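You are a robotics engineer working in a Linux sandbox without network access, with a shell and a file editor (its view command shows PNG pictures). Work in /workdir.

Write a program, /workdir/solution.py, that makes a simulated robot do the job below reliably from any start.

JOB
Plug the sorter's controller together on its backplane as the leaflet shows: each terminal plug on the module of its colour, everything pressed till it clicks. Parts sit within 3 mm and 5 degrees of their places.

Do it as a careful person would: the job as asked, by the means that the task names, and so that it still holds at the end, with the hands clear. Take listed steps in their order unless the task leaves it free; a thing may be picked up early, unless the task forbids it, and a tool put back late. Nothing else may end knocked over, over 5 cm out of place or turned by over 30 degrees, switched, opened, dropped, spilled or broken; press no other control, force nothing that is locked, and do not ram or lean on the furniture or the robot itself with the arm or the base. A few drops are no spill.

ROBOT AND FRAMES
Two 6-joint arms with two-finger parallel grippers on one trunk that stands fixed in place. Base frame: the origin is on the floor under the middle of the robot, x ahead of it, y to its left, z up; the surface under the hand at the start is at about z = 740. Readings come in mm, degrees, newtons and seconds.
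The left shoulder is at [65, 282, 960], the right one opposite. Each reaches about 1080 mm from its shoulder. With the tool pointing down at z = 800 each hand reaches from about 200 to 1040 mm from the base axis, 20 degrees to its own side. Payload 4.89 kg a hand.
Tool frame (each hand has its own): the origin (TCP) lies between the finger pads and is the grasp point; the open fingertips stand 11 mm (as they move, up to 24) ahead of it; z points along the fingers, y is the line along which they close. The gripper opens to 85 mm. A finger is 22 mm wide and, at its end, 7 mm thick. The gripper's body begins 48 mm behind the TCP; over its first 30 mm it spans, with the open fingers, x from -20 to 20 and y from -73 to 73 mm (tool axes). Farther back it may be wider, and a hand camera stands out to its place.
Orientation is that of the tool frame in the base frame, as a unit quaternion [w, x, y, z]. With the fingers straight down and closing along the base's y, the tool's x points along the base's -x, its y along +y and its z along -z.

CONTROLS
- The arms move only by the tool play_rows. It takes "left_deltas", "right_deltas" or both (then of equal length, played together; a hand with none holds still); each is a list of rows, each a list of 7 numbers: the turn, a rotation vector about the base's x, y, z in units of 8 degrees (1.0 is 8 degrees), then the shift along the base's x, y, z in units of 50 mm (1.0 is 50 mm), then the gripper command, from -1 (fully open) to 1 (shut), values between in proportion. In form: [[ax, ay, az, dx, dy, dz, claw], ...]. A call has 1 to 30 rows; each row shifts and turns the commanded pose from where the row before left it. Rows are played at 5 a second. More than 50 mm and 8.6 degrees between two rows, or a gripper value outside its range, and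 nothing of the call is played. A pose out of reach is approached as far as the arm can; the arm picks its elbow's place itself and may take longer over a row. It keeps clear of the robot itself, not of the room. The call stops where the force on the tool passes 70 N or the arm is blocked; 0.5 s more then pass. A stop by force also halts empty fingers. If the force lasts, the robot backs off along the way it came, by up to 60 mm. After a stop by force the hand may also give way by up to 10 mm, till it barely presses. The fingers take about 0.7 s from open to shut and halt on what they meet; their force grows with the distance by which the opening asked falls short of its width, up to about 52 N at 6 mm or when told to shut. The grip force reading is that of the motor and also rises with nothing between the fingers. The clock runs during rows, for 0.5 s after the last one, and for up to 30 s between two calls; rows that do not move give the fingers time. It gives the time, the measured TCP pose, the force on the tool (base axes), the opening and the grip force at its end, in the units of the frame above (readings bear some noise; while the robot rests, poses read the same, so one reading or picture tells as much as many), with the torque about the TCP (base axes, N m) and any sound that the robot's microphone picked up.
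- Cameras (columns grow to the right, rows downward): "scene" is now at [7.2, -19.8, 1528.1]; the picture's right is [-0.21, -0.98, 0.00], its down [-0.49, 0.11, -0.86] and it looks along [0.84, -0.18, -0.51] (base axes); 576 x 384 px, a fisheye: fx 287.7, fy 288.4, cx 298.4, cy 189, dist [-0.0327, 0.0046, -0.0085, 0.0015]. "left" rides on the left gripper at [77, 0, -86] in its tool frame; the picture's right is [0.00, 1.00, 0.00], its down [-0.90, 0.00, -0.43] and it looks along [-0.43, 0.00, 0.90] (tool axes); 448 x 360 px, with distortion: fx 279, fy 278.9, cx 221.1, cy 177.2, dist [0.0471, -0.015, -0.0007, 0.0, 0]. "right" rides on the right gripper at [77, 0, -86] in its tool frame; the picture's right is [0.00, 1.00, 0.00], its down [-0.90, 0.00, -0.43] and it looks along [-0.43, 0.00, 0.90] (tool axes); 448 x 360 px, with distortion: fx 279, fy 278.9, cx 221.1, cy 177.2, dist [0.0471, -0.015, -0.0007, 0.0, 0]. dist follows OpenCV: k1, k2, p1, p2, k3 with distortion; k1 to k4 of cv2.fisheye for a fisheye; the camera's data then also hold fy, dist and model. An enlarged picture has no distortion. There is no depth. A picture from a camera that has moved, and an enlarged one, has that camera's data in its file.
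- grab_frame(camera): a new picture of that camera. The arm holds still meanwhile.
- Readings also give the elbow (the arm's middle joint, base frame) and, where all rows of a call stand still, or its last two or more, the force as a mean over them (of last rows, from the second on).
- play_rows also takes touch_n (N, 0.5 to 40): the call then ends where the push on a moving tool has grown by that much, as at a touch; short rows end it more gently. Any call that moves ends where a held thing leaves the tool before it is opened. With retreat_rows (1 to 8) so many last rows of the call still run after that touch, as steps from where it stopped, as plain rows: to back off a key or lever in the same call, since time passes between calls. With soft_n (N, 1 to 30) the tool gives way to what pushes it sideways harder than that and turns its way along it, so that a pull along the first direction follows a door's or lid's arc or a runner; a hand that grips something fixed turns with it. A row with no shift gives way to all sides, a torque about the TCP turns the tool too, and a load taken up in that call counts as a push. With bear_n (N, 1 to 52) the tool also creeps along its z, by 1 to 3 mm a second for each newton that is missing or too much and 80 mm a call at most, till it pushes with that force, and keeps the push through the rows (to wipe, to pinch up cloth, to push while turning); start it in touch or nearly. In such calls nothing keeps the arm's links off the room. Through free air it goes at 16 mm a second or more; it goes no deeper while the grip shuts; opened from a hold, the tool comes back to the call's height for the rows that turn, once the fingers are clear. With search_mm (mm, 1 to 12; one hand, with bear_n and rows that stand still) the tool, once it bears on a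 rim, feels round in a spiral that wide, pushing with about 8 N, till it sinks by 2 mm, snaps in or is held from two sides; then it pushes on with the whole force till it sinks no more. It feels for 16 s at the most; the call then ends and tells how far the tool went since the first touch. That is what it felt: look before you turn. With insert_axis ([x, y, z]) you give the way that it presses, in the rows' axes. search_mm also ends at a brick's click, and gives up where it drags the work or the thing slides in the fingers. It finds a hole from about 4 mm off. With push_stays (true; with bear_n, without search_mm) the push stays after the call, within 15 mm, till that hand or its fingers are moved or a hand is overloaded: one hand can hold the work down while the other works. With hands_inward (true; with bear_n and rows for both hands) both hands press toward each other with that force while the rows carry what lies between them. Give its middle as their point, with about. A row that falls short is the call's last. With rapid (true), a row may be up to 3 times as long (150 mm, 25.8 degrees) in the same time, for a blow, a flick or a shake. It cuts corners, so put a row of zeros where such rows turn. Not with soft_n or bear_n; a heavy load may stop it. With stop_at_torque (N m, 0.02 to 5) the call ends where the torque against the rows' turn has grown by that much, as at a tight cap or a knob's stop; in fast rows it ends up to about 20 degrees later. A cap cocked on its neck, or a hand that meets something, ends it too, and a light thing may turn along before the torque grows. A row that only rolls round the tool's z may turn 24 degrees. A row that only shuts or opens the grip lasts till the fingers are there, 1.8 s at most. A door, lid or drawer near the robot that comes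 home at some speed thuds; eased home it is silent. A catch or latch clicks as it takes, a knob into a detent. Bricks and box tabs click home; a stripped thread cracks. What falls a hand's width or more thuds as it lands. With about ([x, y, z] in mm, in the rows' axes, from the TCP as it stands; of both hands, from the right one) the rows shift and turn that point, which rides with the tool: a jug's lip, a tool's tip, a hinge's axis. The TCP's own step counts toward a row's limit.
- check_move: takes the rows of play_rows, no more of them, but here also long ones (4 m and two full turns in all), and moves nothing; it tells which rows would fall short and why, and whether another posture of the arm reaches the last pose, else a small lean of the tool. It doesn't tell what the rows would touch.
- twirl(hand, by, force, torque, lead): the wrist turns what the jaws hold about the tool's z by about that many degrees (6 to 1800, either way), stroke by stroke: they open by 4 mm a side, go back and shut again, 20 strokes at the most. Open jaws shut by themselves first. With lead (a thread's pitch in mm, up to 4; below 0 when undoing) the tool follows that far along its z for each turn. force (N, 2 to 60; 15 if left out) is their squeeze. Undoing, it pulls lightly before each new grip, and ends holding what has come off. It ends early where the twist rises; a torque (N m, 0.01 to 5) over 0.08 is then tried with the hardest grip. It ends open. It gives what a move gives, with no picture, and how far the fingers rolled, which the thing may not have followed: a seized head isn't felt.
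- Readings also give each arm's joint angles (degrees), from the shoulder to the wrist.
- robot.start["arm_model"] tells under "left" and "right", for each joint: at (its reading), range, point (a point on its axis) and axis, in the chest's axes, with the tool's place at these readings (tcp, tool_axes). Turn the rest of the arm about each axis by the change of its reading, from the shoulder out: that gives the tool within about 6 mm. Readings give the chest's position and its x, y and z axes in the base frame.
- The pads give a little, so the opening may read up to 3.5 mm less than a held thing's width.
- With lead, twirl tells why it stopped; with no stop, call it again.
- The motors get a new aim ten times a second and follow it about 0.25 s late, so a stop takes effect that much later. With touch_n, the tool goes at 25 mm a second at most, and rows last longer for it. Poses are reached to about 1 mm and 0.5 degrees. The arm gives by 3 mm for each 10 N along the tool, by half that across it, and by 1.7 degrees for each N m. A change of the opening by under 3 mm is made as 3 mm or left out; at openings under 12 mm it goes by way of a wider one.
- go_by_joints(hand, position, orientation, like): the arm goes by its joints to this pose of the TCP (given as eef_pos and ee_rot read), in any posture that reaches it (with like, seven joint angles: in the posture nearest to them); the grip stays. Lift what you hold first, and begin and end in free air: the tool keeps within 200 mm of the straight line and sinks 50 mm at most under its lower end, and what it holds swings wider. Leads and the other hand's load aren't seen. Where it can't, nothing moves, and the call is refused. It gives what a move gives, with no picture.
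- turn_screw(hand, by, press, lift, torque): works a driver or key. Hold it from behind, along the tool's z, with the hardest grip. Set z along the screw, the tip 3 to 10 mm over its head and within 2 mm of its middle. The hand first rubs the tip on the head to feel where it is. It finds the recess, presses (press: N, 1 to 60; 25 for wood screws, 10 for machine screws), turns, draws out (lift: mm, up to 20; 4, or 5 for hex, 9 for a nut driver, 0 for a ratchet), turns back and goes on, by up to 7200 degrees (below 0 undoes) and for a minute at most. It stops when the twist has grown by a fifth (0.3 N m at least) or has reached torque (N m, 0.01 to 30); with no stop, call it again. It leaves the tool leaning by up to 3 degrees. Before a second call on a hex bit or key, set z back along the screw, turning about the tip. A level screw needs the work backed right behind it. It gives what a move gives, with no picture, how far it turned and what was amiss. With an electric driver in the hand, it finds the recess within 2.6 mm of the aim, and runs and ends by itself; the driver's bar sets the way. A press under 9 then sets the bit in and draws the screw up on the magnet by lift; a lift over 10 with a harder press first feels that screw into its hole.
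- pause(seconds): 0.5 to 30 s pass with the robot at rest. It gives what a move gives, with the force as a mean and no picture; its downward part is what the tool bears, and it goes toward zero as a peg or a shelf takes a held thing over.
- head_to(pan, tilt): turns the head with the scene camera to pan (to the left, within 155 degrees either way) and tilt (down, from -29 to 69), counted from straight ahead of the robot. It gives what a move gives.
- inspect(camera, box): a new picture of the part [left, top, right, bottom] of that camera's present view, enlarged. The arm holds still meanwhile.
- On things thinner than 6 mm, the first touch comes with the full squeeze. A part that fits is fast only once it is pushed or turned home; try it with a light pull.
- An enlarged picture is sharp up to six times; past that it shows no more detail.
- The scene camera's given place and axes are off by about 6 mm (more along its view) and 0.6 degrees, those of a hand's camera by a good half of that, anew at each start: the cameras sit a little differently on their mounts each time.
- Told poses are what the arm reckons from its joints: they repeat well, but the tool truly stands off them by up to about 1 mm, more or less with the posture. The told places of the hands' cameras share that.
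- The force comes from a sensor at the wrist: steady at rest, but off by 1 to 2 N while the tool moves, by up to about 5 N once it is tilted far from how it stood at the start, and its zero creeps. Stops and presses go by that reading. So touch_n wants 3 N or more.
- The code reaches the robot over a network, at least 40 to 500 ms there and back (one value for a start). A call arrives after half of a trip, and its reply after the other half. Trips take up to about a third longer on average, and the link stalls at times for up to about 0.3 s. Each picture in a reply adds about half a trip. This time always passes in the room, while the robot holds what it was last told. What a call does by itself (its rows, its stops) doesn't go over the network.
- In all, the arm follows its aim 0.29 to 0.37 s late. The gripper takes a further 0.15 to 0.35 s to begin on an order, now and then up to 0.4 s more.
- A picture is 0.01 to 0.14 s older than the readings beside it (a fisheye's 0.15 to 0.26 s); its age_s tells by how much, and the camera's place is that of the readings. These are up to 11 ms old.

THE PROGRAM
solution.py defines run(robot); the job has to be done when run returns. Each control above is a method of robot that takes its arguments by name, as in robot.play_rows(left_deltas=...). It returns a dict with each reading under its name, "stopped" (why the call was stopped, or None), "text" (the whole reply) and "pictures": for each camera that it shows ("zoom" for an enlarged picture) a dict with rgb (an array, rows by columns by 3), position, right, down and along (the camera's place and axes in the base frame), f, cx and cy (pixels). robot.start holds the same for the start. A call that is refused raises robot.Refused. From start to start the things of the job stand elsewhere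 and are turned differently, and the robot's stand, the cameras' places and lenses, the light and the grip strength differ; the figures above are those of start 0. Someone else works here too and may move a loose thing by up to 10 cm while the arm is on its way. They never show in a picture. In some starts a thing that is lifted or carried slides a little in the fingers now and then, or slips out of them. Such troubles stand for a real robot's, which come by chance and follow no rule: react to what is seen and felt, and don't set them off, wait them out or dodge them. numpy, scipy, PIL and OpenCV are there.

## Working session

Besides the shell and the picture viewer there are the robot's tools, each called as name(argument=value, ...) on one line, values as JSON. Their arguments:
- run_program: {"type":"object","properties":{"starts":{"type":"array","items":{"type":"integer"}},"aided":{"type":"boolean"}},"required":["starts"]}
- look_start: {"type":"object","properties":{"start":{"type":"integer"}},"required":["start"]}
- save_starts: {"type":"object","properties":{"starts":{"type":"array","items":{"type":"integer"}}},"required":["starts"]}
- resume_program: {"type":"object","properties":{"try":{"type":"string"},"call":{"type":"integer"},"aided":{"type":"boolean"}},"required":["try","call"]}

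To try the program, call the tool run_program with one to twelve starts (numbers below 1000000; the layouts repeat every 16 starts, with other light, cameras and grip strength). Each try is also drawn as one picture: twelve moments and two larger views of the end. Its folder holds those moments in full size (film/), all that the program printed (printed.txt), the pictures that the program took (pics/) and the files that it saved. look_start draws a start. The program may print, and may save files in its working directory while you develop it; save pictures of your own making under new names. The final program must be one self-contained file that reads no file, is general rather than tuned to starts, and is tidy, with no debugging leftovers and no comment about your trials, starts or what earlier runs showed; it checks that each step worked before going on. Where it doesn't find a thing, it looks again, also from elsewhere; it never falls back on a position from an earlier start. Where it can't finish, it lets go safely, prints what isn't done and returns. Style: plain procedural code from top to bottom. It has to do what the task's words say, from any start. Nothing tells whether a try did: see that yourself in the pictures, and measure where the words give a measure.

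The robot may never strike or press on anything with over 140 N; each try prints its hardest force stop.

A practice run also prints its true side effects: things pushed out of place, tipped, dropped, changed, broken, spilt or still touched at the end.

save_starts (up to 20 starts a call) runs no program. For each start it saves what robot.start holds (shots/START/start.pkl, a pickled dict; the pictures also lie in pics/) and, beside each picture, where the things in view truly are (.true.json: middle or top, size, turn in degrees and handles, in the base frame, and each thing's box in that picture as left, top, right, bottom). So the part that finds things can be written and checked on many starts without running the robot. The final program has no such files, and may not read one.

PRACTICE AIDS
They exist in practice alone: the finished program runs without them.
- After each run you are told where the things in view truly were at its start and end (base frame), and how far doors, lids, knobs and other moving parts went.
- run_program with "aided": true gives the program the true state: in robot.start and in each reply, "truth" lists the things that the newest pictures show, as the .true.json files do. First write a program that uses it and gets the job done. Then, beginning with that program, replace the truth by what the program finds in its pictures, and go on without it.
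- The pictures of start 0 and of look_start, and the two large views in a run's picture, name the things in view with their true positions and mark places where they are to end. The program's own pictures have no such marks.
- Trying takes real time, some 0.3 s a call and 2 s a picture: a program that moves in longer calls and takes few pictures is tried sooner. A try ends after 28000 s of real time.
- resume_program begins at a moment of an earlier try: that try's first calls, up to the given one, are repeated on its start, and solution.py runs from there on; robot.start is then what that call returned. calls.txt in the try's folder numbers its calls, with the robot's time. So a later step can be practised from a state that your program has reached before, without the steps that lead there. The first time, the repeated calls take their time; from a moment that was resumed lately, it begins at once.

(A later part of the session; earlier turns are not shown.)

```bash
cd /workdir && sed -n 620,1180p solution.py
```

```text
    model, play = part["model"], (5, 5, 5, 10, 10, 10)
    turns = [turn(yaw * Z) @ turn(tilt * Y) @ turn(spin * X) for yaw in range(0, 360, 15)
             for tilt, count in ((0, 20), (-18, 20), (-36, 16), (-54, 12), (-72, 8), (-90, 1))
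             for spin in np.arange(count) * 360 / count]
    poses = [frame(point - axes @ model["middle"], axes) for axes in turns]
    rays = [unit(point - view["pose"][:3, 3]) for view in views]
    across = np.array([np.eye(3) - np.outer(ray, ray) for ray in rays])
    for leeway, detail in ((0.75, 32), (0.3, 48)):
        rated = []
        for pose, *found in zip(poses, *[slide_search(model, view, poses, leeway * norm(model["half"]), detail)
                                         for view in views]):
            pull = sum(plane @ (slid - pose)[:3, 3] for plane, (_, slid) in zip(across, found))
            rated.append((np.mean([score for score, _ in found]),
                          shifted(pose, np.linalg.solve(across.sum(0) + 0.03 * np.eye(3), pull))))
        rated.sort(key=lambda pair: -pair[0])
        poses = [alike for _, pose in rated[:120] for alike in look_alikes(part, pose)[:2]]
    pose, _ = best_pose(part, views, best_few(rated, 10), play, others)
    pivot = frame(carried(pose, model["middle"]) + abs(pose[2, :3]) @ model["half"] * Z)
    return best_pose(part, views, [pivot @ frame(axes=turn(7 * axis)) @ inv(pivot) @ pose for axis in (0 * X, *AXES)],
                     play, others)


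def evidence(view, colour, known):
    """How much each pixel speaks for (or against) a thing of a colour beside the known bodies; and their depth."""
    image, bodies = cv2.GaussianBlur(view["image"], (0, 0), 1), known + view["fingers"]
    surfaces, depth = cast(flatten(view, bodies), np.indices(image.shape[:2])[::-1].transpose(1, 2, 0))
    names = np.array([{"body": model["colour"], "vent": "dark"}.get(paint, paint)
                      for model, _ in bodies for paint in model["paint"]] + ["bench"])
    paints = paint_maps(image, colour)
    bright = image.max(2)[(names == "bright")[surfaces]]
    paints["bright"] = paints["bright"] * ramp(image.max(2) / np.median([100, *bright]), 0.65, 0.85)
    explained = np.max([paints[name] * ndimage.binary_dilation((names == name)[surfaces], iterations=2)
                        for name in set(names)] + [view["bare"] & (surfaces < 0)], axis=0)
    return np.dstack([(1 - paints["around"]) * (1 - explained) - 0.5 * ramp(paints["around"], 0.5, 1), depth])


def likely_places(part, views, point, reach, known):
    """Points within reach of a point where several views agree on something like a part, the best first."""
    steps = np.arange(-reach, reach, 4.0)
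    points = np.stack(np.meshgrid(point[0] + steps, point[1] + steps, views[0]["bench"] + np.arange(2, 140, 4.0)), -1)
    votes = np.zeros(points.shape[:3])
    for view in views:
        pixels, depth = project(view, points.reshape(len(points), -1, 3))
        value, hidden = sample(evidence(view, part["colour"], known).astype(np.float32), pixels).transpose(2, 0, 1)
        votes += (value * inside(view, pixels, 0) * (depth < hidden)).reshape(votes.shape)
    size = np.sort(part["model"]["half"])[1] / 4
    votes = ndimage.gaussian_filter(np.maximum(votes / len(views), 0) ** 3, 0.7 * size, mode="constant")
    peaks = (votes > 0.004) & (votes >= ndimage.maximum_filter(votes, int(4 * size)))
    return points[peaks][np.argsort(-votes[peaks])]


def outline_mask(view, bodies, margin):
    """The pixels that the bodies cover, and so many more around them."""
    mask = np.zeros(view["image"].shape[:2], np.uint8)
    for model, pose in bodies:
        pixels, depth = project(view, carried(pose, model["quads"].reshape(-1, 3)))
        if depth.min() > 5:
            cv2.fillConvexPoly(mask, cv2.convexHull(pixels.round().astype(np.int32)), 1)
    return cv2.dilate(mask, np.ones((2 * margin + 1,) * 2)) > 0


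def colour_spots(part, view, known):
    """Where a view shows a patch of a part's colour that no known body accounts for.

    Gives (how freely the patch stands, how far it is from the picture's edge, point).
    """
    half = np.sort(part["model"]["half"])
    level = view["bench"] + half[0]
    size = np.array(view["image"].shape[1::-1])
    scale = view["f"] / project(view, on_level(view, size / 2, level))[1]
    image = cv2.GaussianBlur(view["image"], (0, 0), 1)
    unexplained = (~view["bare"] & ~outline_mask(view, known + view["fingers"], 4)).astype(np.float32)
    sharp = unexplained * (cv2.morphologyEx(image, cv2.MORPH_GRADIENT, np.ones((3, 3))).max(2) > 14)
    body = paint_maps(image, part["colour"])["body"] * unexplained
    body *= cv2.GaussianBlur(sharp, (0, 0), 0.8 * half[1] * scale) * half[1] * scale > 1.0
    density = cv2.GaussianBlur(body.astype(np.float32), (0, 0), 0.6 * half[1] * scale)
    peaks = np.argwhere((density > 0.3) & (density >= ndimage.maximum_filter(density, int(half[1] * scale))))
    clutter = cv2.erode(unexplained, np.ones((int(9 * scale) | 1,) * 2))
    circle = np.array([[turn(angle * Z)[:2, 0] for angle in range(0, 360, 10)]]) * (norm(half) + 14) * scale
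    return [(1 - sample(clutter, pixel + circle).mean(), min(*pixel, *(size - pixel)), on_level(view, pixel, level))
            for pixel in peaks[:, ::-1] if inside(view, pixel, 0.9 * half[2] * scale)]


def edge_distance(cell, point):
    return cv2.pointPolygonTest(cell["bench outline"], (float(point[0]), float(point[1])), True)


def on_bench(cell, point, margin):
    """Whether a point is on the bench, that far from its edges, and roughly within reach."""
    return edge_distance(cell, point) > margin and np.hypot(point[0] - 60, abs(point[1]) - 420) < 1140


def find_in_views(cell, part, views, known):
    """The pose of what looks most like a part in the views, apart from known bodies; or None."""
    radius = norm(part["model"]["half"])
    spots = [(*spot, view) for view in views for spot in colour_spots(part, view, known)]
    tried, found = list(part["not at"]), [(0, None)]
    for freedom, _, point, view in sorted(spots, key=lambda spot: -spot[1]):
        if freedom > 0.4 and on_bench(cell, point, 8) and all(norm((point - other)[:2]) > radius for other in tried):
            near = [body for body in known if norm(body[1][:3, 3] - point) < norm(body[0]["half"]) + 100]
            pose, quality = find_resting(part, view, point, 0.6 * radius, near)
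            tried.append(point)
            if quality > 0.55:
                found.append((quality + 0.4 * freedom, pose))
    return max(found, key=lambda one: one[0])[1]


# ------------------------------------------------- reach and room of the arms

def wrist_of(hand, place, along):
    """For a tool at a place pointing along a direction: the wrist's middle, the link
    that leads to it, the elbow's axis, and how far the arm is stretched."""
    wrist = place - 242 * along
    x, y, z = wrist - (60, 420 * SIDE[hand], 960)
    swing = np.arctan2(y, x) + SIDE[hand] * np.arcsin(134 / max(np.hypot(x, y), 134))
    ahead, across = np.array([[np.cos(swing), np.sin(swing), 0], [-np.sin(swing), np.cos(swing), 0]])
    link = unit(along @ ahead * Z - along[2] * ahead)
    forearm = np.array([x, y, z]) - 100 * link
    return wrist, link, across, np.hypot(forearm @ ahead, forearm[2])


def roll_of(hand, tool):
    """The angle of the arm's last joint."""
    link = wrist_of(hand, tool[:3, 3], tool[:3, 2])[1]
    return np.degrees(np.arctan2(tool[:3, 1] @ link, -tool[:3, 0] @ link))


def rolled(hand, place, along, roll):
    """The tool's pose at a place, pointing along a direction, with the last joint at an angle."""
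    link = wrist_of(hand, place, along)[1]
    return frame(place, turn(roll * along) @ np.column_stack([-link, np.cross(link, along), along]))


def reaches(hand, tool, reserve=1.0):
    _, _, across, stretch = wrist_of(hand, tool[:3, 3], tool[:3, 2])
    return (200 < stretch < 815 - 6 * reserve and abs(across @ tool[:3, 2]) < 0.92
            and abs(roll_of(hand, tool)) < 174 - 3 * reserve)


@lru_cache(maxsize=None)
def hand_balls(opening):
    """Balls (x, y, z, radius) that fill the hand, in the tool's axes."""
    tip, gap = fingertip(opening), opening / 2
    finger = [(x, gap + 3.75, tip - 3.75 - 6 * k, 3.75) for x in (-7.25, -2.4, 2.4, 7.25) for k in range(6)]
    finger += [(x, gap + 9.5, tip - 11 - 7 * k, 4.5) for x in (-4, 4) for k in range(5)]
    finger += [(x, gap + y, tip - 47, 11) for x in (-9, 9) for y in (9, 22)]
    finger += list(np.linspace((0, gap + 22, tip - 52, 14), (0, 61, -62 - 0.28 * opening, 14), 4))
    body = [(0, y, z, 26) for y in (-24, 0, 24) for z in (-72, -92)]
    body += [(0, 0, z, 46) for z in range(-125, -240, -25)]
    body += [(80, 0, -100, 25), (50, 0, -112, 20), (-42, 0, -93, 19), (-42, 0, -111, 19)]
    return np.vstack([finger, np.array(finger) * (1, -1, 1, 1), body])


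def arm_balls(hand, tool, opening, load=None):
    """Middles and radii of balls that fill the hand, the wrist and a held (model, pose in the tool)."""
    balls = hand_balls(round(opening))
    if load:
        model, pose = load
        balls = np.vstack([balls, np.column_stack([carried(pose, lattice(model, 3, 3)), np.full(27, 5)])])
    wrist, link, across, _ = wrist_of(hand, tool[:3, 3], tool[:3, 2])
    joints = [wrist, wrist - 100 * link, wrist - 100 * link + 127 * SIDE[hand] * across]
    return np.vstack([carried(tool, balls[:, :3]), joints]), np.append(balls[:, 3], [78] * 3)


def boxes_of(bodies, growth=0.0):
    """The boxes that make up some bodies: their poses and their half sizes."""
    boxes = [(pose @ frame(middle), half + growth) for model, pose in bodies for middle, half in model["boxes"]]
    return [np.array(column) for column in zip(*boxes)]


def fixtures(cell):
    return [(backplane_model(), cell["plate"]), cell["leaflet"]]


def obstacles(cell, bodies, floor=0.0):
    """The boxes of the bodies, the backplane, the leaflet and the bench, whose top may be taken higher."""
    bench = {"boxes": [(-500 * Z, np.array([2000, 2000, 500 + floor]))]}
    return boxes_of([(bench, cell["plate"])] + fixtures(cell) + bodies)


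def gaps(points, boxes):
    """The distance of every point from every box."""
    poses, halves = boxes
    local = (points - poses[:, None, :3, 3]) @ poses[:, :3, :3]
    return norm(np.maximum(abs(local) - halves[:, None], 0), axis=2)


def room(balls, boxes):
    return np.min(gaps(balls[0], boxes) - balls[1])


def backed(tool, distance):
    return tool @ frame((0, 0, -distance))


# -------------------------------------------------------------------- moving

def tool_pose(cell, hand):
    w, x, y, z = cell["reading"][hand + "_ee_rot"]
    return frame(cell["reading"][hand + "_eef_pos"], Rotation.from_quat([x, y, z, w]).as_matrix())


def force_on(cell, hand):
    return np.array(cell["reading"][hand + "_force"], float)


def call(cell, control, **arguments):
    try:
        return getattr(cell["robot"], control)(**arguments)
    except cell["robot"].Refused as refusal:
        raise Trouble(refusal) from None


def play(cell, hand, poses, rest=2, **options):
    """Takes a hand through poses and lets it rest for some rows; tells why it was stopped, if it was."""
    claw = 1 - 2 * np.clip(cell["opening"][hand] / FULL_OPENING, 0, 1)
    poses = [tool_pose(cell, hand)] + list(poses)
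    rows = [[*turn_of(after @ inv(before)) / 8, *(after - before)[:3, 3] / 50, claw]
            for before, after in zip(poses, poses[1:])]
    rows = np.array(rows + [[0] * 6 + [claw]] * rest, float).tolist()
    for first in range(0, len(rows), 30):
        cell["reading"] = call(cell, "play_rows", **{hand + "_deltas": rows[first:first + 30]}, **options)
        cell["clicked"] |= any(sound in str(cell["reading"].get("heard")) for sound in ("snap", "click"))
        if cell["reading"]["stopped"]:
            return cell["reading"]["stopped"]
    return None


def glide(hand, start, goal, stride):
    """Poses along a straight line, turning the way that the last joint allows."""
    rolls = roll_of(hand, start), roll_of(hand, goal)

    def between(share):
        blend = (1 - share) * start + share * goal
        return rolled(hand, blend[:3, 3], unit(blend[:3, 2]), (1 - share) * rolls[0] + share * rolls[1])

    coarse = [between(share) for share in np.linspace(0, 1, 9)]
    count = int(8 * np.max([np.divide(apart(*pair), (stride, 7.5)) for pair in zip(coarse, coarse[1:])])) + 1
    return [between(k / count) for k in range(1, count + 1)]


def move(cell, hand, goal, stride=20.0):
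    stopped = play(cell, hand, glide(hand, tool_pose(cell, hand), goal, stride))
    if stopped:
        raise Trouble(stopped)


def feel(cell, hand, goal, force=7.0, stride=5.0):
    """Creeps to a pose; tells why it stopped on the way, if it did."""
    return play(cell, hand, glide(hand, tool_pose(cell, hand), goal, stride), touch_n=force)


def set_fingers(cell, hand, opening):
    cell["opening"][hand] = opening
    play(cell, hand, [], 3)
    return cell["reading"][hand + "_width"]


def bodies_of(parts):
    return [(part["model"], part["pose"]) for part in parts if part["pose"] is not None]


def all_but(cell, part):
    return [other for other in cell["parts"] if other is not part]


def find_way(cell, hand, goal):
    """The lowest way to above a pose that passes over everything; parts come to the backplane from its front."""
    start, held = tool_pose(cell, hand), cell["held"]
    load = (held["model"], held["in hand"]) if held else None
    opening = max(cell["opening"][hand], cell["reading"][hand + "_width"])
    boxes = obstacles(cell, bodies_of(all_but(cell, held)), (CARRYING_HEIGHT if held else CRUISING_HEIGHT) - 10)

    def clear(pose):
        return room(arm_balls(hand, pose, opening, load), boxes) > 10

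    def raised(pose):
        return next(filter(clear, (shifted(pose, rise * Z) for rise in range(0, 200, 5))), pose)

    first, last = raised(start), raised(goal)
    inward = [rolled(hand, np.array([660, 350 * SIDE[hand], pose[2, 3]]), pose[:3, 2], roll_of(hand, pose))
              for pose in (first, last)]
    routes = [[first, last], [first, *inward, last]]
    across, back, _ = carried(inv(cell["plate"]), goal[:3, 3])
    if held and abs(across) < 150 and back > -125:
        front = shifted(last, -(back + 175) * cell["plate"][:3, 1])
        routes.insert(0, [first, shifted(front, (first - front)[2, 3] * Z), front, last])
    for lead_in, route, extra in product((0, 4), routes, range(0, 240, 10)):
        level = min(first[2, 3], last[2, 3]) + extra
        stops = [shifted(pose, max(0, level - pose[2, 3]) * Z) for pose in route]
        way = [pose for pair in zip(stops, stops[1:]) for pose in [pair[0], *glide(hand, *pair, 30)]]
        if all(reaches(hand, pose, 0) for pose in way[lead_in:]) and all(map(clear, way)):
            return glide(hand, start, stops[0], 25) + way
    raise Trouble("no free way for the arm")


def travel(cell, hand, goal):
    """Takes a hand to a pose: up, across and gently down. The other hand is parked first."""
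    for other in cell["out"] - {hand}:
        park(cell, other)
    cell["out"].add(hand)
    way = find_way(cell, hand, goal)
    stopped = play(cell, hand, way) or (way[-1][2, 3] > goal[2, 3] + 1 and feel(cell, hand, goal))
    if stopped:
        raise Trouble(stopped)
    if max(apart(tool_pose(cell, hand), goal)) > 2.5 and feel(cell, hand, goal):
        raise Trouble("the hand met something")
    if max(apart(tool_pose(cell, hand), goal)) > 4:
        raise Trouble("the arm fell short")


def park(cell, hand):
    goal = rolled(hand, np.array([430, 600 * SIDE[hand], cell["plate"][2, 3] + 310]), -Z, 0)
    cell["out"].discard(hand)
    stopped = play(cell, hand, find_way(cell, hand, goal))
    if stopped:
        cell["out"].add(hand)
        raise Trouble(stopped)


# ------------------------------------------------------------------- looking

def told_pose(picture):
    axes = np.column_stack([picture["right"], picture["down"], picture["along"]])
    return frame(picture["position"], Rotation.from_matrix(axes).as_matrix())


def as_view(cell, camera, picture):
    """A picture with its colours balanced on the bench's, and with its camera's corrected pose."""
    told = told_pose(picture)
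    view = {"told": told, "pose": told @ cell["mount"][camera], "f": picture["f"], "bench": cell["plate"][2, 3],
            "centre": np.array([picture["cx"], picture["cy"]]), "image": picture["rgb"].astype(np.float32),
            "fingers": []}
    view["image"] = balanced(view)
    view["bare"] = bare_bench(view)
    view["image"] = evened_out(view["image"], view["bare"])
    return view


def head_view(cell, pan, tilt):
    call(cell, "head_to", pan=pan, tilt=tilt)
    lens = cell["robot"].start["pictures"]["scene"]
    box = [int(lens[centre] + side * 0.192 * lens["f"]) for side in (-1, 1) for centre in ("cx", "cy")]
    return as_view(cell, "scene", call(cell, "inspect", camera="scene", box=box)["pictures"]["zoom"])


def hand_view(cell, hand, point, radius):
    """A hand camera's enlarged view of so many mm around a point."""
    lens, tool = cell["robot"].start["pictures"][hand], tool_pose(cell, hand)
    size = np.array(lens["rgb"].shape[1::-1])
    pixel, depth = project({"pose": tool @ cell["lens on tool"][hand], "f": lens["f"],
                            "centre": np.array([lens["cx"], lens["cy"]])}, point)
    half = size * min(0.5, radius * lens["f"] / depth / size[1])
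    pixel = np.clip(pixel, half, size - half)
    box = np.round([*pixel - half, *pixel + half]).astype(int).tolist()
    view = as_view(cell, hand, call(cell, "inspect", camera=hand, box=box)["pictures"]["zoom"])
    view["fingers"] = [(fingers_model(round(cell["reading"][hand + "_width"])), tool)]
    return view


def look_down(cell, point, radius, distance=120, bearing=0, hands=tuple(SIDE), twist=0, slant=8):
    """The handiest hand's view of a point, as nearly from a bearing and at a slant as it reaches.

    twist takes the camera round the tool.
    """
    boxes = obstacles(cell, bodies_of(cell["parts"]))
    choices = []
    for hand, lean, swing in product(hands, (8, 20, 32, 44), range(-180, 180, 20)):
        axes = turn((bearing + swing) * Z) @ turn((180 - lean) * Y) @ turn(twist * Z)
        tool = frame(point - axes @ (15, 0, distance), axes)
        if reaches(hand, tool, 3) and room(arm_balls(hand, tool, FULL_OPENING), boxes) > 20:
            cost = abs(lean - slant) + abs(swing) / 4 + 15 * (hand not in cell["out"]) - 0.04 * SIDE[hand] * point[1]
            choices.append((cost, hand, tool))
    if not choices:
        raise Trouble("no hand gets a view of it")
    _, hand, tool = min(choices, key=lambda choice: choice[0])
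    cell["opening"][hand] = FULL_OPENING
    travel(cell, hand, tool)
    return hand_view(cell, hand, point, radius)


def look_around(cell, point, radius, distance):
    """Views of a point from up to five sides."""
    views = []
    for bearing, twist, slant in ((0, 135, 8), (-50, 40, 22), (0, 0, 22), (50, -40, 22), (0, -135, 8)):
        with suppress(Trouble):
            views.append(look_down(cell, point, radius, distance, bearing, twist=twist, slant=slant))
    return views


def calibrate(views, plate, plate_play):
    """From views of the backplane and the fingers: how their camera sits off its told pose,
    and the backplane's pose."""
    model, on_plate, on_fingers = backplane_model(), [], []
    for view in views:
        guesses = plate, slide_search(model, view, [plate], 25, 128)[0][1]
        pose, share = max((refine(model, guess, [view], (6, 6, 8, 0.6, 0.6, 2), steps=(5, 4, 4, 3, 2, 2, 1, 1))
                           for guess in guesses), key=lambda fit: fit[1])
        if share > 0.45:
            on_plate.append(match_edges(view, model, pose, (), 1))
    if 2 * len(on_plate) < len(views):
        raise Trouble("the backplane does not show clearly")
    play = np.array([3, 3, 4, 0.4, 0.4, 0.4, plate_play, plate_play, plate_play, 0.01, 0.01, plate_play / 4])

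    def adopt(values):
        mount = nudged(np.eye(4), values[:6] * play[:6])
        for view in views:
            view["pose"][:] = view["told"] @ mount
        return mount, nudged(plate, values[6:] * play[6:])

    def errors(values):
        _, pose = adopt(values)
        return np.concatenate([values] + [np.arcsinh(misses(match, where)) * np.sqrt(match["weights"] / 20)
                                          for match, where in [*product(on_plate, [pose]), *on_fingers] if match])

    values = least_squares(errors, np.zeros(12)).x
    for step in (5, 4, 3, 2, 2, 1):
        adopt(values)
        on_fingers = [(match_edges({**view, "fingers": []}, fingers, tool, (), step), tool)
                      for view in views for fingers, tool in view["fingers"]]
        values = least_squares(errors, values).x
    return adopt(values)


def find_backplane(cell, views):
    """Finds the backplane in the head's views, then calibrates all three cameras on it."""
    model, fits = backplane_model(), []
    for view in views:
        middle = on_level(view, np.array(view["image"].shape[1::-1]) / 2, view["bench"])
        guesses = [frame(middle, turn((yaw - 90) * Z)) for yaw in range(-24, 25, 4)]
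        guess = best_few(slide_search(model, view, guesses, 220, 64), 1)[0]
        pose, share = refine(model, guess, [view], (10, 10, 12, 0.5, 0.5, 4), steps=(3, 3, 2, 2, 1, 1))
        shown = inside(view, project(view, carried(pose, model["quads"]))[0], 0).mean()
        fits.append((share * shown, pose, view))
        if share * shown > 0.6:
            break
    quality, pose, view = max(fits, key=lambda fit: fit[0])
    if quality < 0.3:
        raise Trouble("the backplane is not in sight")
    cell["plate"] = frame(pose[:3, 3], turn(heading(pose[:3, 0]) * Z))
    map_bench(cell, views)
    plates = []
    for hand, side in SIDE.items():
        point = carried(cell["plate"], (-25 * side, -35, 20))
        close = [look_down(cell, point, 125, distance, bearing * side, [hand])
                 for bearing, distance in ((-100, 130), (-50, 190), (0, 110), (60, 130))]
        cell["mount"][hand], cell["plate"] = calibrate(close, cell["plate"], 10)
        plates.append(cell["plate"])
    mean = np.mean(plates, axis=0)
    cell["plate"] = frame(mean[:3, 3], turn(heading(mean[:3, 0]) * Z))
    cell["mount"]["scene"], _ = calibrate([view], cell["plate"], 0.01)
    for part in cell["parts"]:
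        part["home"] = cell["plate"] @ part["seat"]
    for view in views:
        view.update(pose=view["told"] @ cell["mount"]["scene"], bench=mean[2, 3])


def marked(views, masks, points):
    """Whether any of the views' masks is set where it shows each of a grid of points."""
    result = np.zeros(points.shape[:2], bool)
    for view, mask in zip(views, masks):
        pixels, _ = project(view, points)
        result |= inside(view, pixels, 2) & (sample(mask.astype(np.float32), pixels) > 0.5)
    return result


def bench_grid(cell):
    """Points on the bench's level, 5 mm apart, in rows along the backplane: its own and the base's."""
    across, back = np.meshgrid(np.arange(-1000, 1001, 5.0), np.arange(-600, 331, 5.0))
    points = np.dstack([across, back, 0 * back])
    return points, carried(cell["plate"], points)


def map_bench(cell, views):
    """Finds the bench's outline and the leaflet, which hides the bench behind the backplane."""
    local, points = bench_grid(cell)
    labels, _ = ndimage.label(marked(views, [view["bare"] for view in views], points))
    bare = labels == 1 + np.bincount(labels.ravel(), minlength=2)[1:].argmax()
    if not bare.any():
        raise Trouble("the bench is not in sight")
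    cell["bench outline"] = cv2.convexHull(points[bare][:, :2].astype(np.float32))
    across, foot = local[0, :, 0], np.where(bare, local[..., 1], 60).max(0)
    middle = abs(across) < 110
    line = least_squares(lambda line: np.polyval(line, across[middle]) - foot[middle],
                         [0, np.median(foot[middle])], loss="cauchy", f_scale=4).x
    labels, _ = ndimage.label((foot < np.polyval(line, across) + 30) & (abs(across) < 330) | middle)
    left, right = across[labels == labels[middle][0]][[0, -1]]
    pose = frame((0, line[1] + 8, 0), turn(heading((1, line[0])) * Z) @ turn(-LEAFLET_LEAN * X))
    cell["leaflet"] = build("any", block(right - left, 80, 0, 320, 0, "body", (left + right) / 2, 40)), cell["plate"] @ pose


def find_free_spots(cell, views):
    """Places on the bench with nothing around them but the parts."""
    _, points = bench_grid(cell)
    masks = [view["bare"] | outline_mask(view, bodies_of(cell["parts"]), 22) for view in views]
    free = ndimage.distance_transform_edt(ndimage.binary_closing(marked(views, masks, points)), 5) > 65
    cell["spots"] = np.array([point for point in points[::5, ::5][free[::5, ::5]] if on_bench(cell, point, 110)])


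def survey(cell, offset=0):
    """With both hands out of the way, the head's views of the whole bench."""
    for hand in sorted(cell["out"]):
        park(cell, hand)
    return [head_view(cell, pan + offset, tilt) for pan, tilt in
            ((0, 38), (20, 38), (-20, 38), (-40, 38), (-36, 53), (-12, 53), (12, 53), (36, 53), (40, 38))]


def find_loose_parts(cell, views):
    """Finds the loose parts: those in plain colours last, and a lost one after its twins.

    One that does not show keeps its last pose.
    """
    known = fixtures(cell) + bodies_of(part for part in cell["parts"] if part["seated"])
    loose = [part for part in cell["parts"] if not part["seated"]]
    loose.sort(key=lambda part: (part["colour"] not in HUES, -norm(part["model"]["half"]), part["pose"] is None))
    for part in loose:
        pose = find_in_views(cell, part, views, known)
        if pose is None:
            continue
        former, part["pose"] = part["pose"], pose
        known.append((part["model"], pose))
        for twin in all_but(cell, part):
            if twin["name"] == part["name"] and twin["pose"] is not None and norm(middle_of(twin) - middle_of(part)) < 15:
                twin["pose"] = former


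def middle_of(part):
    return carried(part["pose"], part["model"]["middle"])


def bodies_around(cell, part, point=None):
    """The other things near a part, or near a point where it may be, which may hide some of it."""
    point = middle_of(part) if point is None else point
    near = bodies_of(all_but(cell, part)) + fixtures(cell)[:1]
    return [(model, pose) for model, pose in near if norm(pose[:3, 3] - point) < norm(model["half"]) + 110]


def steps_for(view, point):
    """Steps for refine that catch edges up to about 5 mm off."""
    scale = view["f"] / project(view, point)[1]
    return np.maximum(1, scale * np.array([1.5, 1.2, 0.8, 0.5, 0.3, 0.3]))


def track(cell, part, view):
    """Refits a resting part's pose to a view; tells whether the part shows where it is thought to be."""
    pose, share = refine(part["model"], part["pose"], [view], (3, 3, 0.5, 0.1, 0.1, 4), bodies_around(cell, part),
                         steps_for(view, middle_of(part)))
    if share > 0.42:
        part["pose"] = pose
    return share > 0.42


def has_room(cell, part, pose):
    """Whether a part can be in a pose without being inside the bench or the controller."""
    boxes = obstacles(cell, bodies_of(other for other in cell["parts"] if other["seated"]))
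    return gaps(carried(pose, lattice(part["model"], 5, 0.45 * part["model"]["half"])), boxes).min() > 0


def examine(cell, part):
    """Looks closely where a part is thought to rest; tells whether it is there, and notes how it lies."""
    point = middle_of(part)
```

```bash
cd /workdir && sed -n 1180,1731p solution.py; cat dev/ed.py
```

```text
    point = middle_of(part)
    view = look_down(cell, point, 45 + norm(part["model"]["half"]))
    for other in all_but(cell, part):
        if other["pose"] is not None and not other["seated"] and inside(view, project(view, middle_of(other))[0], 15):
            track(cell, other, view)
    pose, quality = find_resting(part, view, point, 18, bodies_around(cell, part))
    found = quality > 0.62 and has_room(cell, part, pose)
    if found:
        part["pose"] = pose
    return found


def study(cell, part, point):
    """Looks at a point from all sides; tells whether a part is there, and notes how it lies, even askew."""
    model, level = part["model"], cell["plate"][2, 3]
    radius = 40 + norm(model["half"])
    views = look_around(cell, point, radius, 135)
    if len(views) < 2:
        return False
    others = bodies_around(cell, part, point)
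    point = next(iter(likely_places(part, views, point, radius, others + [cell["leaflet"]])), point)
    inner = point + np.array(AXES) * model["half"].min()
    hidden = [np.mean(cast(flatten(view, others), project(view, inner)[0])[1] < project(view, inner)[1]) for view in views]
    views = [view for view, share in zip(views, hidden) if share <= max(0.5, sorted(hidden)[1])]
    pose, quality = find_tumbled(part, views, point, others)
    if quality < 0.57 or not has_room(cell, part, pose):
        return False
    flat = resting(model, aligning(pose[:3, :3] @ underside(pose), -Z) @ pose[:3, :3], carried(pose, model["middle"]), level)
    part["pose"] = flat if max(apart(flat, pose)) < 3 else pose
    return True


def leads(cell, part, last_seen):
    """Places where a lost part may be: by the head's views, then by the hands' views of the whole bench."""
    views = survey(cell)
    find_loose_parts(cell, views)
    known, pose = fixtures(cell) + bodies_of(all_but(cell, part)), part["pose"]
    part["pose"] = None
    middle = carried(cell["plate"], (0, -10, 30))
    grid = [point for point in bench_grid(cell)[1][::36, 10::42].reshape(-1, 3) if on_bench(cell, point, 0)]
    for point in [last_seen] + sorted(grid + [middle], key=lambda point: norm(point - last_seen)):
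        if pose is not None:
            yield carried(pose, part["model"]["middle"])
            pose = find_in_views(cell, part, views, known)
        close = look_around(cell, point, 200, 210)
        for place in likely_places(part, close, point, 170, known)[:3] if close else ():
            if on_bench(cell, place, 0) and all(norm(place - other) > 25 for other in part["not at"]):
                yield place


def locate(cell, part):
    """Finds out exactly how a loose part lies: where it was left or, failing that, by a search."""
    if part["pose"] is not None and not part["in doubt"] and examine(cell, part):
        return
    if part["pose"] is not None:
        part["last seen"] = middle_of(part)
    part.update({"pose": None, "in doubt": False, "not at": []})
    for point in leads(cell, part, part.get("last seen", cell["plate"][:3, 3])):
        if study(cell, part, point):
            return
        part["not at"].append(point)
    raise Trouble("it is nowhere to be seen")


# ------------------------------------------------------------------ planning

def grip_at(tip, along, closing, model):
    """The tool's pose, in a part's axes, with the fingertips at a point; and the width gripped."""
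    width = 2 * abs(closing) @ model["half"]
    axes = np.column_stack([np.cross(closing, along), closing, along])
    return frame(tip - fingertip(width) * along, axes), width


def tip_height(along, down):
    """How far above a surface the middle of the fingertips has to stay."""
    return 3.6 + 8.8 * norm(np.cross(along, down))


def tumbles_needed(down):
    return round(1 + down[2])


def settled(model, grip):
    """A grip after the closing fingers have turned and shifted the part square between them."""
    in_hand = inv(grip)
    axes = aligning(in_hand[:3, :3] @ nearest_axis(grip[:3, 1]), Y) @ in_hand[:3, :3]
    return inv(frame(carried(in_hand, model["middle"]) * (1, 0, 1) - axes @ model["middle"], axes))


def width_in(model, grip):
    return 2 * abs(nearest_axis(grip[:3, 1])) @ model["half"]


def carrying_grips(model, pose):
    """Square grips on a resting part, the best first: (grip, width, what points down when it is put back)."""
    down = underside(pose)
    sides = [axis for axis in AXES if axis @ down == 0]
    for lean, side, hand_side in product((0, 15, 25, 45, 52, 38, 31, 59), sides, (1, -1)):
        along = np.cos(np.radians(lean)) * down + np.sin(np.radians(lean)) * side
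        for new_down in [down, side][:1 + (lean > 30)]:
            tip = min(12, 38 - abs(along) @ model["half"]) * along
            for floor in (down, new_down):
                tip -= floor * max(0, tip @ floor + tip_height(along, floor) - abs(floor) @ model["half"])
            yield *grip_at(model["middle"] + tip, along, hand_side * np.cross(down, side), model), new_down


def makeshift_grips(model, pose):
    """Like carrying_grips, but also off the middle, shallow or askew, for a part that lies awkwardly."""
    middle, half = model["boxes"][0]
    points, grips = lattice({"middle": 0, "half": half}, 11, 0), []
    skews = [0 * X] + [size * turn(angle * Y) @ X for size in (10, 20, 30) for angle in range(0, 360, 45)]
    for closing, swing, skew in product(AXES, range(0, 360, 10), skews):
        along = turn(swing * closing) @ np.roll(closing, 1)
        square = np.column_stack([np.cross(closing, along), closing, along])
        axes, down = square @ turn(skew), nearest_axis(along - 0.25 * Z)
        steepness = -pose[2, :3] @ axes[:, 2]
        if steepness < 0.35:
            continue
        x, y, z = (points @ axes).T
        faces = [side * points @ closing > abs(closing) @ half - 0.1 for side in (1, -1)]
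        for aside, depth in product(x.max() * np.array([0, 0.35, -0.35, 0.7, -0.7]), (26, 18, 12, 8)):
            tip = z[abs(x - aside) < 11].min() + depth
            between = (abs(x - aside) < 11) & (z < tip)
            contact = min(between[face].mean() for face in faces) * 4 * half.prod() / (abs(closing) @ half)
            grip = frame(middle + axes @ (aside, (y[between].min() + y[between].max()) / 2,
                                          tip - fingertip(2 * abs(closing) @ half)), axes)
            if contact > 50 and square @ (aside, 0, tip) @ down + tip_height(along, down) < abs(down) @ half:
                cost = norm(skew) / 10 - 2 * steepness + abs(aside) / 20 + 200 / contact
                grips.append((cost, grip, np.ptp(y[between]), down))
    return [choice[1:] for choice in sorted(grips, key=lambda choice: choice[0])]


def seating_grips(part):
    """Grips from above on a part's front and back, the best first."""
    top, depth, rim = {"module": (57.8, 22, 12), "plug": (24, 13, 7), "relay": (42, 22, 7)}[part["sort"]]
    choices = product(range(-40, 41, 10), (-1, 1), (0, 3, 6, 9))
    for lean, side, shift in sorted(choices, key=lambda choice: abs(choice[0] - 2) + 6 * choice[1] + 2 * choice[2]):
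        along = turn(lean * Y) @ -Z
        tip = np.array([shift, 0, top - depth / 2]) + along * depth / 2
        tip[2] = max(tip[2], rim + tip_height(along, -Z))
        yield grip_at(tip, along, side * Y, part["model"])


def opening_for(hand, tool, width, boxes, reserve, own_boxes=None):
    """The opening with which a hand gets in to a grip, round the part's own boxes, and out; 0 if it can't."""
    margin = 2.5 * min(reserve, 1)
    if not (reaches(hand, tool, reserve) and reaches(hand, backed(tool, STANDOFF), reserve)
            and room(arm_balls(hand, tool, min(width, FULL_OPENING)), boxes) > margin):
        return 0
    if own_boxes:
        boxes = [np.concatenate(pair) for pair in zip(boxes, own_boxes)]
    for opening in np.minimum(width + np.array([20, 10, 32, 5]), FULL_OPENING):
        if all(room(arm_balls(hand, backed(tool, back), opening), boxes) > margin for back in (0, 20, 40, STANDOFF)):
            return opening
    return 0


def places_to_put(cell, part, down):
    """Poses in which a part may be put on a free piece of the bench, the handiest first."""
    here, model = middle_of(part), part["model"]
    spots = cell["spots"]
    space = gaps(spots, boxes_of(fixtures(cell) + bodies_of(all_but(cell, part)))).min(0) - norm(model["half"])
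    costs = (norm(spots - here, axis=1) + 0.6 * norm(spots - part["home"][:3, 3], axis=1) + 0.5 * spots[:, 0]
             - 5 * np.minimum(space, 60) - 3 * np.minimum([edge_distance(cell, spot) for spot in spots], 190))
    for point in cell["keep clear"]:
        costs += 5 * np.maximum(0, 250 - norm(spots - point, axis=1))
    level = next(axes for axes in (turn(angle * axis) for angle in (0, 90, -90, 180) for axis in (X, Y))
                 if (axes @ down)[2] < -0.9)
    used = []
    for k in np.argsort(costs):
        in_front = carried(inv(cell["plate"]), spots[k])[1] < -40
        if in_front and space[k] > 25 and len(used) < 14 and all(norm(spots[k] - other) > 90 for other in used):
            used.append(spots[k])
            places = [resting(model, turn(yaw * Z) @ level, spots[k], spots[k, 2]) for yaw in range(0, 360, 30)]
            yield from sorted(places, key=lambda place: apart(place, part["pose"])[1])


def plan_move(cell, part, at_least=0):
    """The first of the fewest moves that take a part home: hand, grip, opening and where to put it."""
    model, boxes = part["model"], obstacles(cell, bodies_of(all_but(cell, part)))
    hands = sorted(SIDE, key=lambda hand: -SIDE[hand] * part["pose"][1, 3])
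    seatings = [(hand, grip, width) for grip, width in seating_grips(part) for hand in SIDE
                if opening_for(hand, part["home"] @ grip, width, boxes, 2)]

    def untried(tool):
        return all(np.any(np.greater(apart(tool, other), (8, 18))) for other in part["failed grips"])

    def last_move(pose, choices, reserve):
        for hand, grip, width in choices:
            opening = opening_for(hand, pose @ grip, width, boxes, reserve)
            if opening and untried(pose @ grip):
                return hand, grip, opening, None
        return None

    @lru_cache(maxsize=None)
    def good_places(down, moves):
        return tee((place for place in places_to_put(cell, part, np.array(down))
                    if (first_move(place, moves, 3) if moves else last_move(place, seatings[:3], 3))), 1)[0]

    def first_move(pose, moves, reserve, grips=carrying_grips):
        own_boxes = boxes_of([(model, pose)])
        for (grip, width, down), hand in product(grips(model, pose), hands):
            opening = tumbles_needed(down) < moves and opening_for(hand, pose @ grip, width, boxes, reserve, own_boxes)
            if opening and untried(pose @ grip):
                square = settled(model, grip)
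                for place in copy(good_places(tuple(down), moves - 1)):
                    if opening_for(hand, place @ square, width_in(model, grip), boxes, 3):
                        return hand, grip, opening, place
        return None

    fewest = max(at_least, tumbles_needed(underside(part["pose"])))
    found = last_move(part["pose"], seatings[:12], 1) if fewest == 0 else None
    tries = (max(fewest, 1), 2), (fewest + 1, 2), (3, 0.7, makeshift_grips), (3, 0.1, makeshift_grips)
    for options in tries if seatings else ():
        found = found or first_move(part["pose"], *options)
    return found


def plan_drag(cell, part):
    """How shut fingertips on a part's top can draw it nearer: hand, the tool's pose and its shift; or None."""
    model, middle, others = part["model"], middle_of(part), bodies_of(all_but(cell, part))
    points = carried(part["pose"], lattice(model, 3, 0))
    boxes, things = obstacles(cell, others), boxes_of(fixtures(cell) + others)
    for short, lean, swing, hand in product((0, 0.3, 0.6, 0.9), (25, 40, 52), (0, 25, -25, 50, -50), SIDE):
        ahead = np.cross(wrist_of(hand, middle, -Z)[2], Z)
        along, shift = np.sin(np.radians(lean)) * ahead - np.cos(np.radians(lean)) * Z, -60 * turn(swing * Z) @ ahead
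        tip = middle + (10 - short * np.median(model["half"])) * ahead
        tip[2] = points[:, 2].max() + tip_height(along, -Z)
        tool = backed(rolled(hand, tip, along, 165), fingertip(0))
        poses = tool, shifted(tool, shift / 2), shifted(tool, shift)
        if (all(reaches(hand, pose, 0.5) and room(arm_balls(hand, pose, 0), boxes) > 5 for pose in poses)
                and gaps(np.vstack([points + shift / 2, points + shift]), things).min() > 8):
            return hand, tool, shift
    return None


def gets_shut_in(cell, number):
    """Whether the parts that are fitted before this one would keep the hands from it."""
    part = cell["parts"][number]
    boxes = obstacles(cell, [(other["model"], shifted(other["home"], 10 * Z)) for other in cell["parts"][:number]])
    return not any(opening_for(hand, part["pose"] @ grip, width, boxes, 2)
                   for (grip, width, _), hand in product(carrying_grips(part["model"], part["pose"]), SIDE))


# ------------------------------------------------------------ handling parts

def take(cell, part, hand, grip, opening):
    """Grips a part, after a last look at it from where the hand comes in, and lifts it a little."""
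    model, width = part["model"], width_in(part["model"], grip)
    cell["opening"][hand] = opening
    travel(cell, hand, backed(part["pose"] @ grip, STANDOFF))
    view = hand_view(cell, hand, middle_of(part), 15 + norm(model["half"]))
    still_there = track(cell, part, view)
    tool = part["pose"] @ grip
    part["failed grips"].append(tool)
    if not still_there:
        raise Trouble("it is no longer where it was")
    lined_up = backed(tool, STANDOFF - 15)
    play(cell, hand, glide(hand, tool_pose(cell, hand), lined_up, 5) + glide(hand, lined_up, tool, 5), touch_n=6)
    if apart(tool_pose(cell, hand), tool)[0] > 3.5:
        raise Trouble("the fingers did not get round it")
    closed_on_it = set_fingers(cell, hand, width - 13) > width - 9
    tool = tool_pose(cell, hand)
    if not closed_on_it or feel(cell, hand, shifted(tool, 10 * Z), 20):
        set_fingers(cell, hand, opening)
        raise Trouble("it did not come along")
    part.update({"in hand": inv(settled(model, inv(part["pose"]) @ tool)), "failed grips": [],
                 "gripped": cell["reading"][hand + "_width"]})
    cell["held"] = part


def check_hold(cell, part, hand):
    """Measures how a held part sits in the fingers now, in case it has slid; gives the view."""
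    model, tool = part["model"], tool_pose(cell, hand)
    part["pose"] = tool @ part["in hand"]
    if abs(cell["reading"][hand + "_width"] - part["gripped"]) > 4:
        raise Trouble("it slipped from the fingers")
    view = hand_view(cell, hand, middle_of(part) - 15 * Z, 25 + norm(model["half"]))
    fits = []
    for sag, twist in product((0, 3, 6, -3), (0, 5, -5)):
        guess = shifted(tool, -sag * Z) @ frame(axes=turn(twist * Y)) @ part["in hand"]
        pose, share = refine(model, guess, [view], (2, 0.5, 2, 0.3, 3, 0.3), bodies_around(cell, part),
                             steps_for(view, middle_of(part)), tool[:3, :3])
        fits.append((quality_of(model, pose, [view], share) - 0.006 * sum(apart(pose, part["pose"])), pose))
        if fits[0][0] > 0.68 and max(apart(fits[0][1], part["pose"])) < 1:
            break
    quality, pose = max(fits, key=lambda fit: fit[0])
    if quality < 0.48:
        raise Trouble("it has shifted in the fingers")
    part.update({"pose": pose, "in hand": inv(tool) @ pose})
    return view


def let_go(cell, hand):
    """Opens the fingers as far as there is room, and draws the hand back."""
    part, tool, width = cell["held"], tool_pose(cell, hand), cell["reading"][hand + "_width"]
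    boxes = obstacles(cell, bodies_of(all_but(cell, part)))
    set_fingers(cell, hand, opening_for(hand, tool, width + 1, boxes, 0.5) or width + 11)
    cell["held"] = None
    move(cell, hand, backed(tool, STANDOFF))


def put_down(cell, part, hand, place):
    travel(cell, hand, shifted(place, 20 * Z) @ inv(part["in hand"]))
    check_hold(cell, part, hand)
    tool = place @ inv(part["in hand"])
    if not feel(cell, hand, shifted(tool, 4 * Z)):
        feel(cell, hand, shifted(tool, -8 * Z), 4, 1.2)
    pose = tool_pose(cell, hand) @ part["in hand"]
    if pose[2, 3] > place[2, 3] + 6 or cell["reading"][hand + "_width"] < part["gripped"] - 4:
        raise Trouble("it did not come down where it should")
    part["pose"] = place
    let_go(cell, hand)


def press(cell, hand, zero):
    """Pushes straight down, harder and harder, till it clicks; then eases off."""
    axes, pushed = tool_pose(cell, hand)[:3, :3], np.zeros(3)
    give = axes @ np.diag(ARM_GIVE) @ axes.T
    for force in (12, 22, 32, 42, 50, 56, 60):
        if cell["clicked"]:
            break
        step = give @ (force_on(cell, hand) - zero - force * Z)
        if play(cell, hand, [shifted(tool_pose(cell, hand), step * share) for share in (0.33, 0.67, 1)], 3):
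            return
        pushed += step
    play(cell, hand, [shifted(tool_pose(cell, hand), -pushed * share) for share in (0.3, 0.6)])


def insert(cell, part, hand, searching):
    """Sets a held part on its connector and presses it in; if told to, feels for the connector first."""
    aside = 5 * cell["plate"][:3, 0] * (part["sort"] == "module")
    travel(cell, hand, shifted(part["home"], aside + (ENGAGEMENT + 16) * Z) @ inv(part["in hand"]))
    view = check_hold(cell, part, hand)
    plate, share = refine(backplane_model(), cell["plate"], [view], (1, 1, 0.7, 0.05, 0.05, 0.1),
                          bodies_of(cell["parts"]), (3, 2, 2, 1.5))
    home = (plate if share > 0.4 else cell["plate"]) @ part["seat"]
    tool = home @ inv(part["in hand"])
    stopped = feel(cell, hand, shifted(tool, (ENGAGEMENT + 8) * Z), stride=3)
    if stopped:
        raise Trouble(stopped)
    zero = force_on(cell, hand)
    feel(cell, hand, shifted(tool, -3 * Z), 5, 1.2)
    if cell["reading"][hand + "_width"] < part["gripped"] - 4:
        raise Trouble("it slipped from the fingers")
    if searching:
        play(cell, hand, [], 5, bear_n=16, search_mm=4, insert_axis=[0, 0, -1])
    press(cell, hand, zero)


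def stands_proud(cell, part, hand):
    """Whether a hand's camera shows a part to stand above its place."""
    view = hand_view(cell, hand, middle_of(part), 20 + norm(part["model"]["half"]))
    pose, share = max((refine(part["model"], shifted(part["home"], rise * Z), [view], (0.4, 0.4, 2, 0.5, 0.5, 0.3),
                              bodies_around(cell, part), steps_for(view, middle_of(part))[2:]) for rise in (0, 4, 8)),
                      key=lambda fit: fit[1])
    return share > 0.42 and (pose - part["home"])[2, 3] > 3


def push_on_top(cell, part, hand):
    """Presses a part that stands on its connector with the shut fingertips."""
    start, model = tool_pose(cell, hand), part["model"]
    top = carried(part["home"], (model["middle"][2] + model["half"][2]) * Z)
    tool = backed(frame(top, start[:3, :3]), fingertip(0))
    set_fingers(cell, hand, 0)
    feel(cell, hand, shifted(tool, (ENGAGEMENT + 10) * Z))
    zero = force_on(cell, hand)
    if feel(cell, hand, shifted(tool, -5 * Z), 5, 1.2):
        press(cell, hand, zero)
    move(cell, hand, shifted(tool, 25 * Z))
    move(cell, hand, start)
    set_fingers(cell, hand, part["gripped"] + 20)


def seat(cell, part, hand):
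    """Plugs a held part in, lets go of it and makes sure that it is home."""
    cell["clicked"] = False
    insert(cell, part, hand, searching=False)
    if not cell["clicked"] and not feel(cell, hand, shifted(tool_pose(cell, hand), 22 * Z), 40):
        insert(cell, part, hand, searching=True)
    engaged = (tool_pose(cell, hand) @ part["in hand"] - part["home"])[2, 3] < ENGAGEMENT - 1.5
    part.update({"pose": part["home"], "seated": cell["clicked"]})
    let_go(cell, hand)
    if stands_proud(cell, part, hand) if part["seated"] else engaged:
        cell["clicked"] = False
        push_on_top(cell, part, hand)
        part["seated"] |= cell["clicked"]
    if not part["seated"]:
        raise Trouble("it did not click")


def put_aside(cell, part, hand):
    """Lowers whatever the hand holds, however it holds it, onto a free piece of the bench."""
    tool, spots = tool_pose(cell, hand), cell["spots"]
    boxes = boxes_of(fixtures(cell) + bodies_of(all_but(cell, part)))
    nearest = spots[np.argsort(norm(spots - tool[:3, 3], axis=1) + 0.5 * abs(spots[:, 0] - 680))]
    for spot, along in product(nearest, (tool[:3, 2], -Z)):
        goal = rolled(hand, spot + 15 * Z, along, np.clip(roll_of(hand, tool), -150, 150))
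        balls = arm_balls(hand, goal, FULL_OPENING, (part["model"], part["in hand"]))
        if reaches(hand, goal, 5) and room(balls, boxes) > 30:
            travel(cell, hand, shifted(goal, 75 * Z))
            feel(cell, hand, shifted(goal, -10 * Z), 5, 3)
            part["pose"] = resting(part["model"], np.eye(3), spot, spot[2])
            return let_go(cell, hand)
    raise Trouble("there is no room to put it down")


def come_clear(cell):
    """After trouble: leaves the working hand empty and drawn back."""
    for hand in cell["out"] if len(cell["out"]) == 1 else ():
        part, tool = cell["held"], tool_pose(cell, hand)
        if part:
            part["pose"] = tool @ part["in hand"]
        if part and set_fingers(cell, hand, cell["opening"][hand]) > cell["opening"][hand] + 3:
            put_aside(cell, part, hand)
        else:
            cell["held"] = None
            feel(cell, hand, backed(tool, STANDOFF), 15)


def move_once(cell, part, at_least=0):
    """Makes the next move that brings a part nearer home; tells whether a hand can get at it."""
    locate(cell, part)
    found = plan_move(cell, part, at_least)
    if found:
        hand, grip, opening, place = found
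        part["in doubt"] = True
        take(cell, part, hand, grip, opening)
        if place is None:
            seat(cell, part, hand)
        else:
            put_down(cell, part, hand, place)
        part["in doubt"] = False
    return bool(found)


def drag(cell, part):
    """Draws a part nearer with the shut fingertips set lightly on it; tells whether a hand can do so."""
    found = plan_drag(cell, part)
    if not found:
        return False
    hand, tool, shift = found
    cell["opening"][hand] = 0
    travel(cell, hand, shifted(tool, 10 * Z))
    if feel(cell, hand, shifted(tool, -10 * Z), 4, 1.2):
        tool = shifted(tool_pose(cell, hand), -2 * Z)
        move(cell, hand, tool)
        feel(cell, hand, shifted(tool, shift), 25)
        part["pose"] = shifted(part["pose"], shift)
    move(cell, hand, shifted(tool_pose(cell, hand), 30 * Z))
    return True


def make_room(cell, part):
    """Takes away the nearest loose neighbour of a part that a hand can get at."""
    point = middle_of(part)
    cell["keep clear"] = [point]
    loose = [other for other in all_but(cell, part) if other["pose"] is not None and not other["seated"]]
    for other in sorted(loose, key=lambda other: norm(middle_of(other) - point)):
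        if norm(middle_of(other) - point) < 220 and move_once(cell, other, 1):
            return
    part["in doubt"] = True
    raise Trouble("no hand gets a grip on it")


def work_on(cell, part, only_fetch=False):
    """Brings a part home, or only out to the front of the bench, trying again after trouble."""
    troubles, clear = [], True
    for _ in range(24):
        try:
            if not clear:
                come_clear(cell)
            clear = True
            if part["seated"]:
                return
            if move_once(cell, part, int(only_fetch)):
                if only_fetch:
                    return
            elif not drag(cell, part):
                make_room(cell, part)
        except Trouble as trouble:
            print(f"{part['name']}: {str(trouble).split(';')[0]}")
            troubles, clear = troubles + [str(trouble)], False
            if troubles.count(str(trouble)) > (1 if part["pose"] is None else 5):
                break
    raise Trouble(f"the {part['name']} could not be fitted")


# ------------------------------------------------------------------- the job

def list_parts():
    """The parts in the leaflet's order, each with its place on the backplane."""
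    slots = {colour: np.array([x, 0, BOARD_LEVEL]) for colour, _, x in MODULES}
    parts = [("module", colour, module_model(colour, width), slots[colour]) for colour, width, _ in MODULES]
    parts += [("plug", colour, plug_model(colour), slots[colour] + HEADER_SEAT) for colour in PLUGS]
    parts += [("relay", colour, relay_model(colour), (x, SOCKET_ROW, SOCKET_LEVEL)) for colour, x in RELAYS]
    return [{"name": f"{colour} {sort}", "sort": sort, "colour": colour, "model": model, "seat": frame(seat),
             "pose": None, "in doubt": False, "seated": False, "not at": [], "failed grips": []}
            for sort, colour, model, seat in parts]


def new_cell(robot):
    """All that is known of the robot and the bench; the backplane's pose is a stand-in till it is found."""
    cell = {"robot": robot, "reading": robot.start, "parts": list_parts(), "held": None, "out": set(SIDE),
            "opening": dict.fromkeys(SIDE, FULL_OPENING), "mount": dict.fromkeys([*SIDE, "scene"], np.eye(4)),
            "plate": frame((2000, 0, 740)), "keep clear": [], "clicked": False}
    cell["leaflet"] = backplane_model(), cell["plate"]
    cell["lens on tool"] = {hand: inv(tool_pose(cell, hand)) @ told_pose(robot.start["pictures"][hand]) for hand in SIDE}
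    return cell


def take_stock(cell):
    """Finds the backplane, the bench and the loose parts, looking anew if that fails."""
    for offset in (0, 7, -7):
        try:
            views = survey(cell, offset)
            find_backplane(cell, views)
            map_bench(cell, views)
        except Trouble as trouble:
            print("Looking again:", trouble)
            continue
        find_loose_parts(cell, views)
        find_free_spots(cell, views)
        if len(cell["spots"]):
            return
    raise Trouble("the backplane or the bench could not be made out")


def assemble(cell):
    """Fetches the parts that would get shut in behind the modules, then fits all in their order."""
    for number, part in enumerate(cell["parts"]):
        if part["pose"] is None or gets_shut_in(cell, number):
            work_on(cell, part, only_fetch=True)
    for part in cell["parts"]:
        work_on(cell, part)


def run(robot):
    """Does the job; in any case it leaves the hands empty and parked, and tells what is not done."""
    cell = new_cell(robot)
    try:
        take_stock(cell)
        assemble(cell)
    except Trouble as trouble:
        print("Stopped:", trouble)
    for _ in range(3):
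        with suppress(Trouble):
            come_clear(cell)
            for hand in sorted(cell["out"]):
                park(cell, hand)
    missing = [part["name"] for part in cell["parts"] if not part["seated"]]
    print("Not fitted: " + ", ".join(missing) if missing else "All parts are fitted and have clicked home.")
def sub(f,a,b):
    p='/workdir/src/'+f; s=open(p).read(); assert s.count(a)==1,(f,a[:60],s.count(a)); open(p,'w').write(s.replace(a,b))
def setdef(f,name,new):
    import re
    p='/workdir/src/'+f; s=open(p).read(); i=s.index('\ndef '+name+'(')+1
    m=re.search(r'\n\n\n(?=\S)',s[i:]); j=i+m.end() if m else len(s)
    open(p,'w').write(s[:i]+(new.strip('\n')+'\n\n\n' if new.strip() else '')+s[j:])
```

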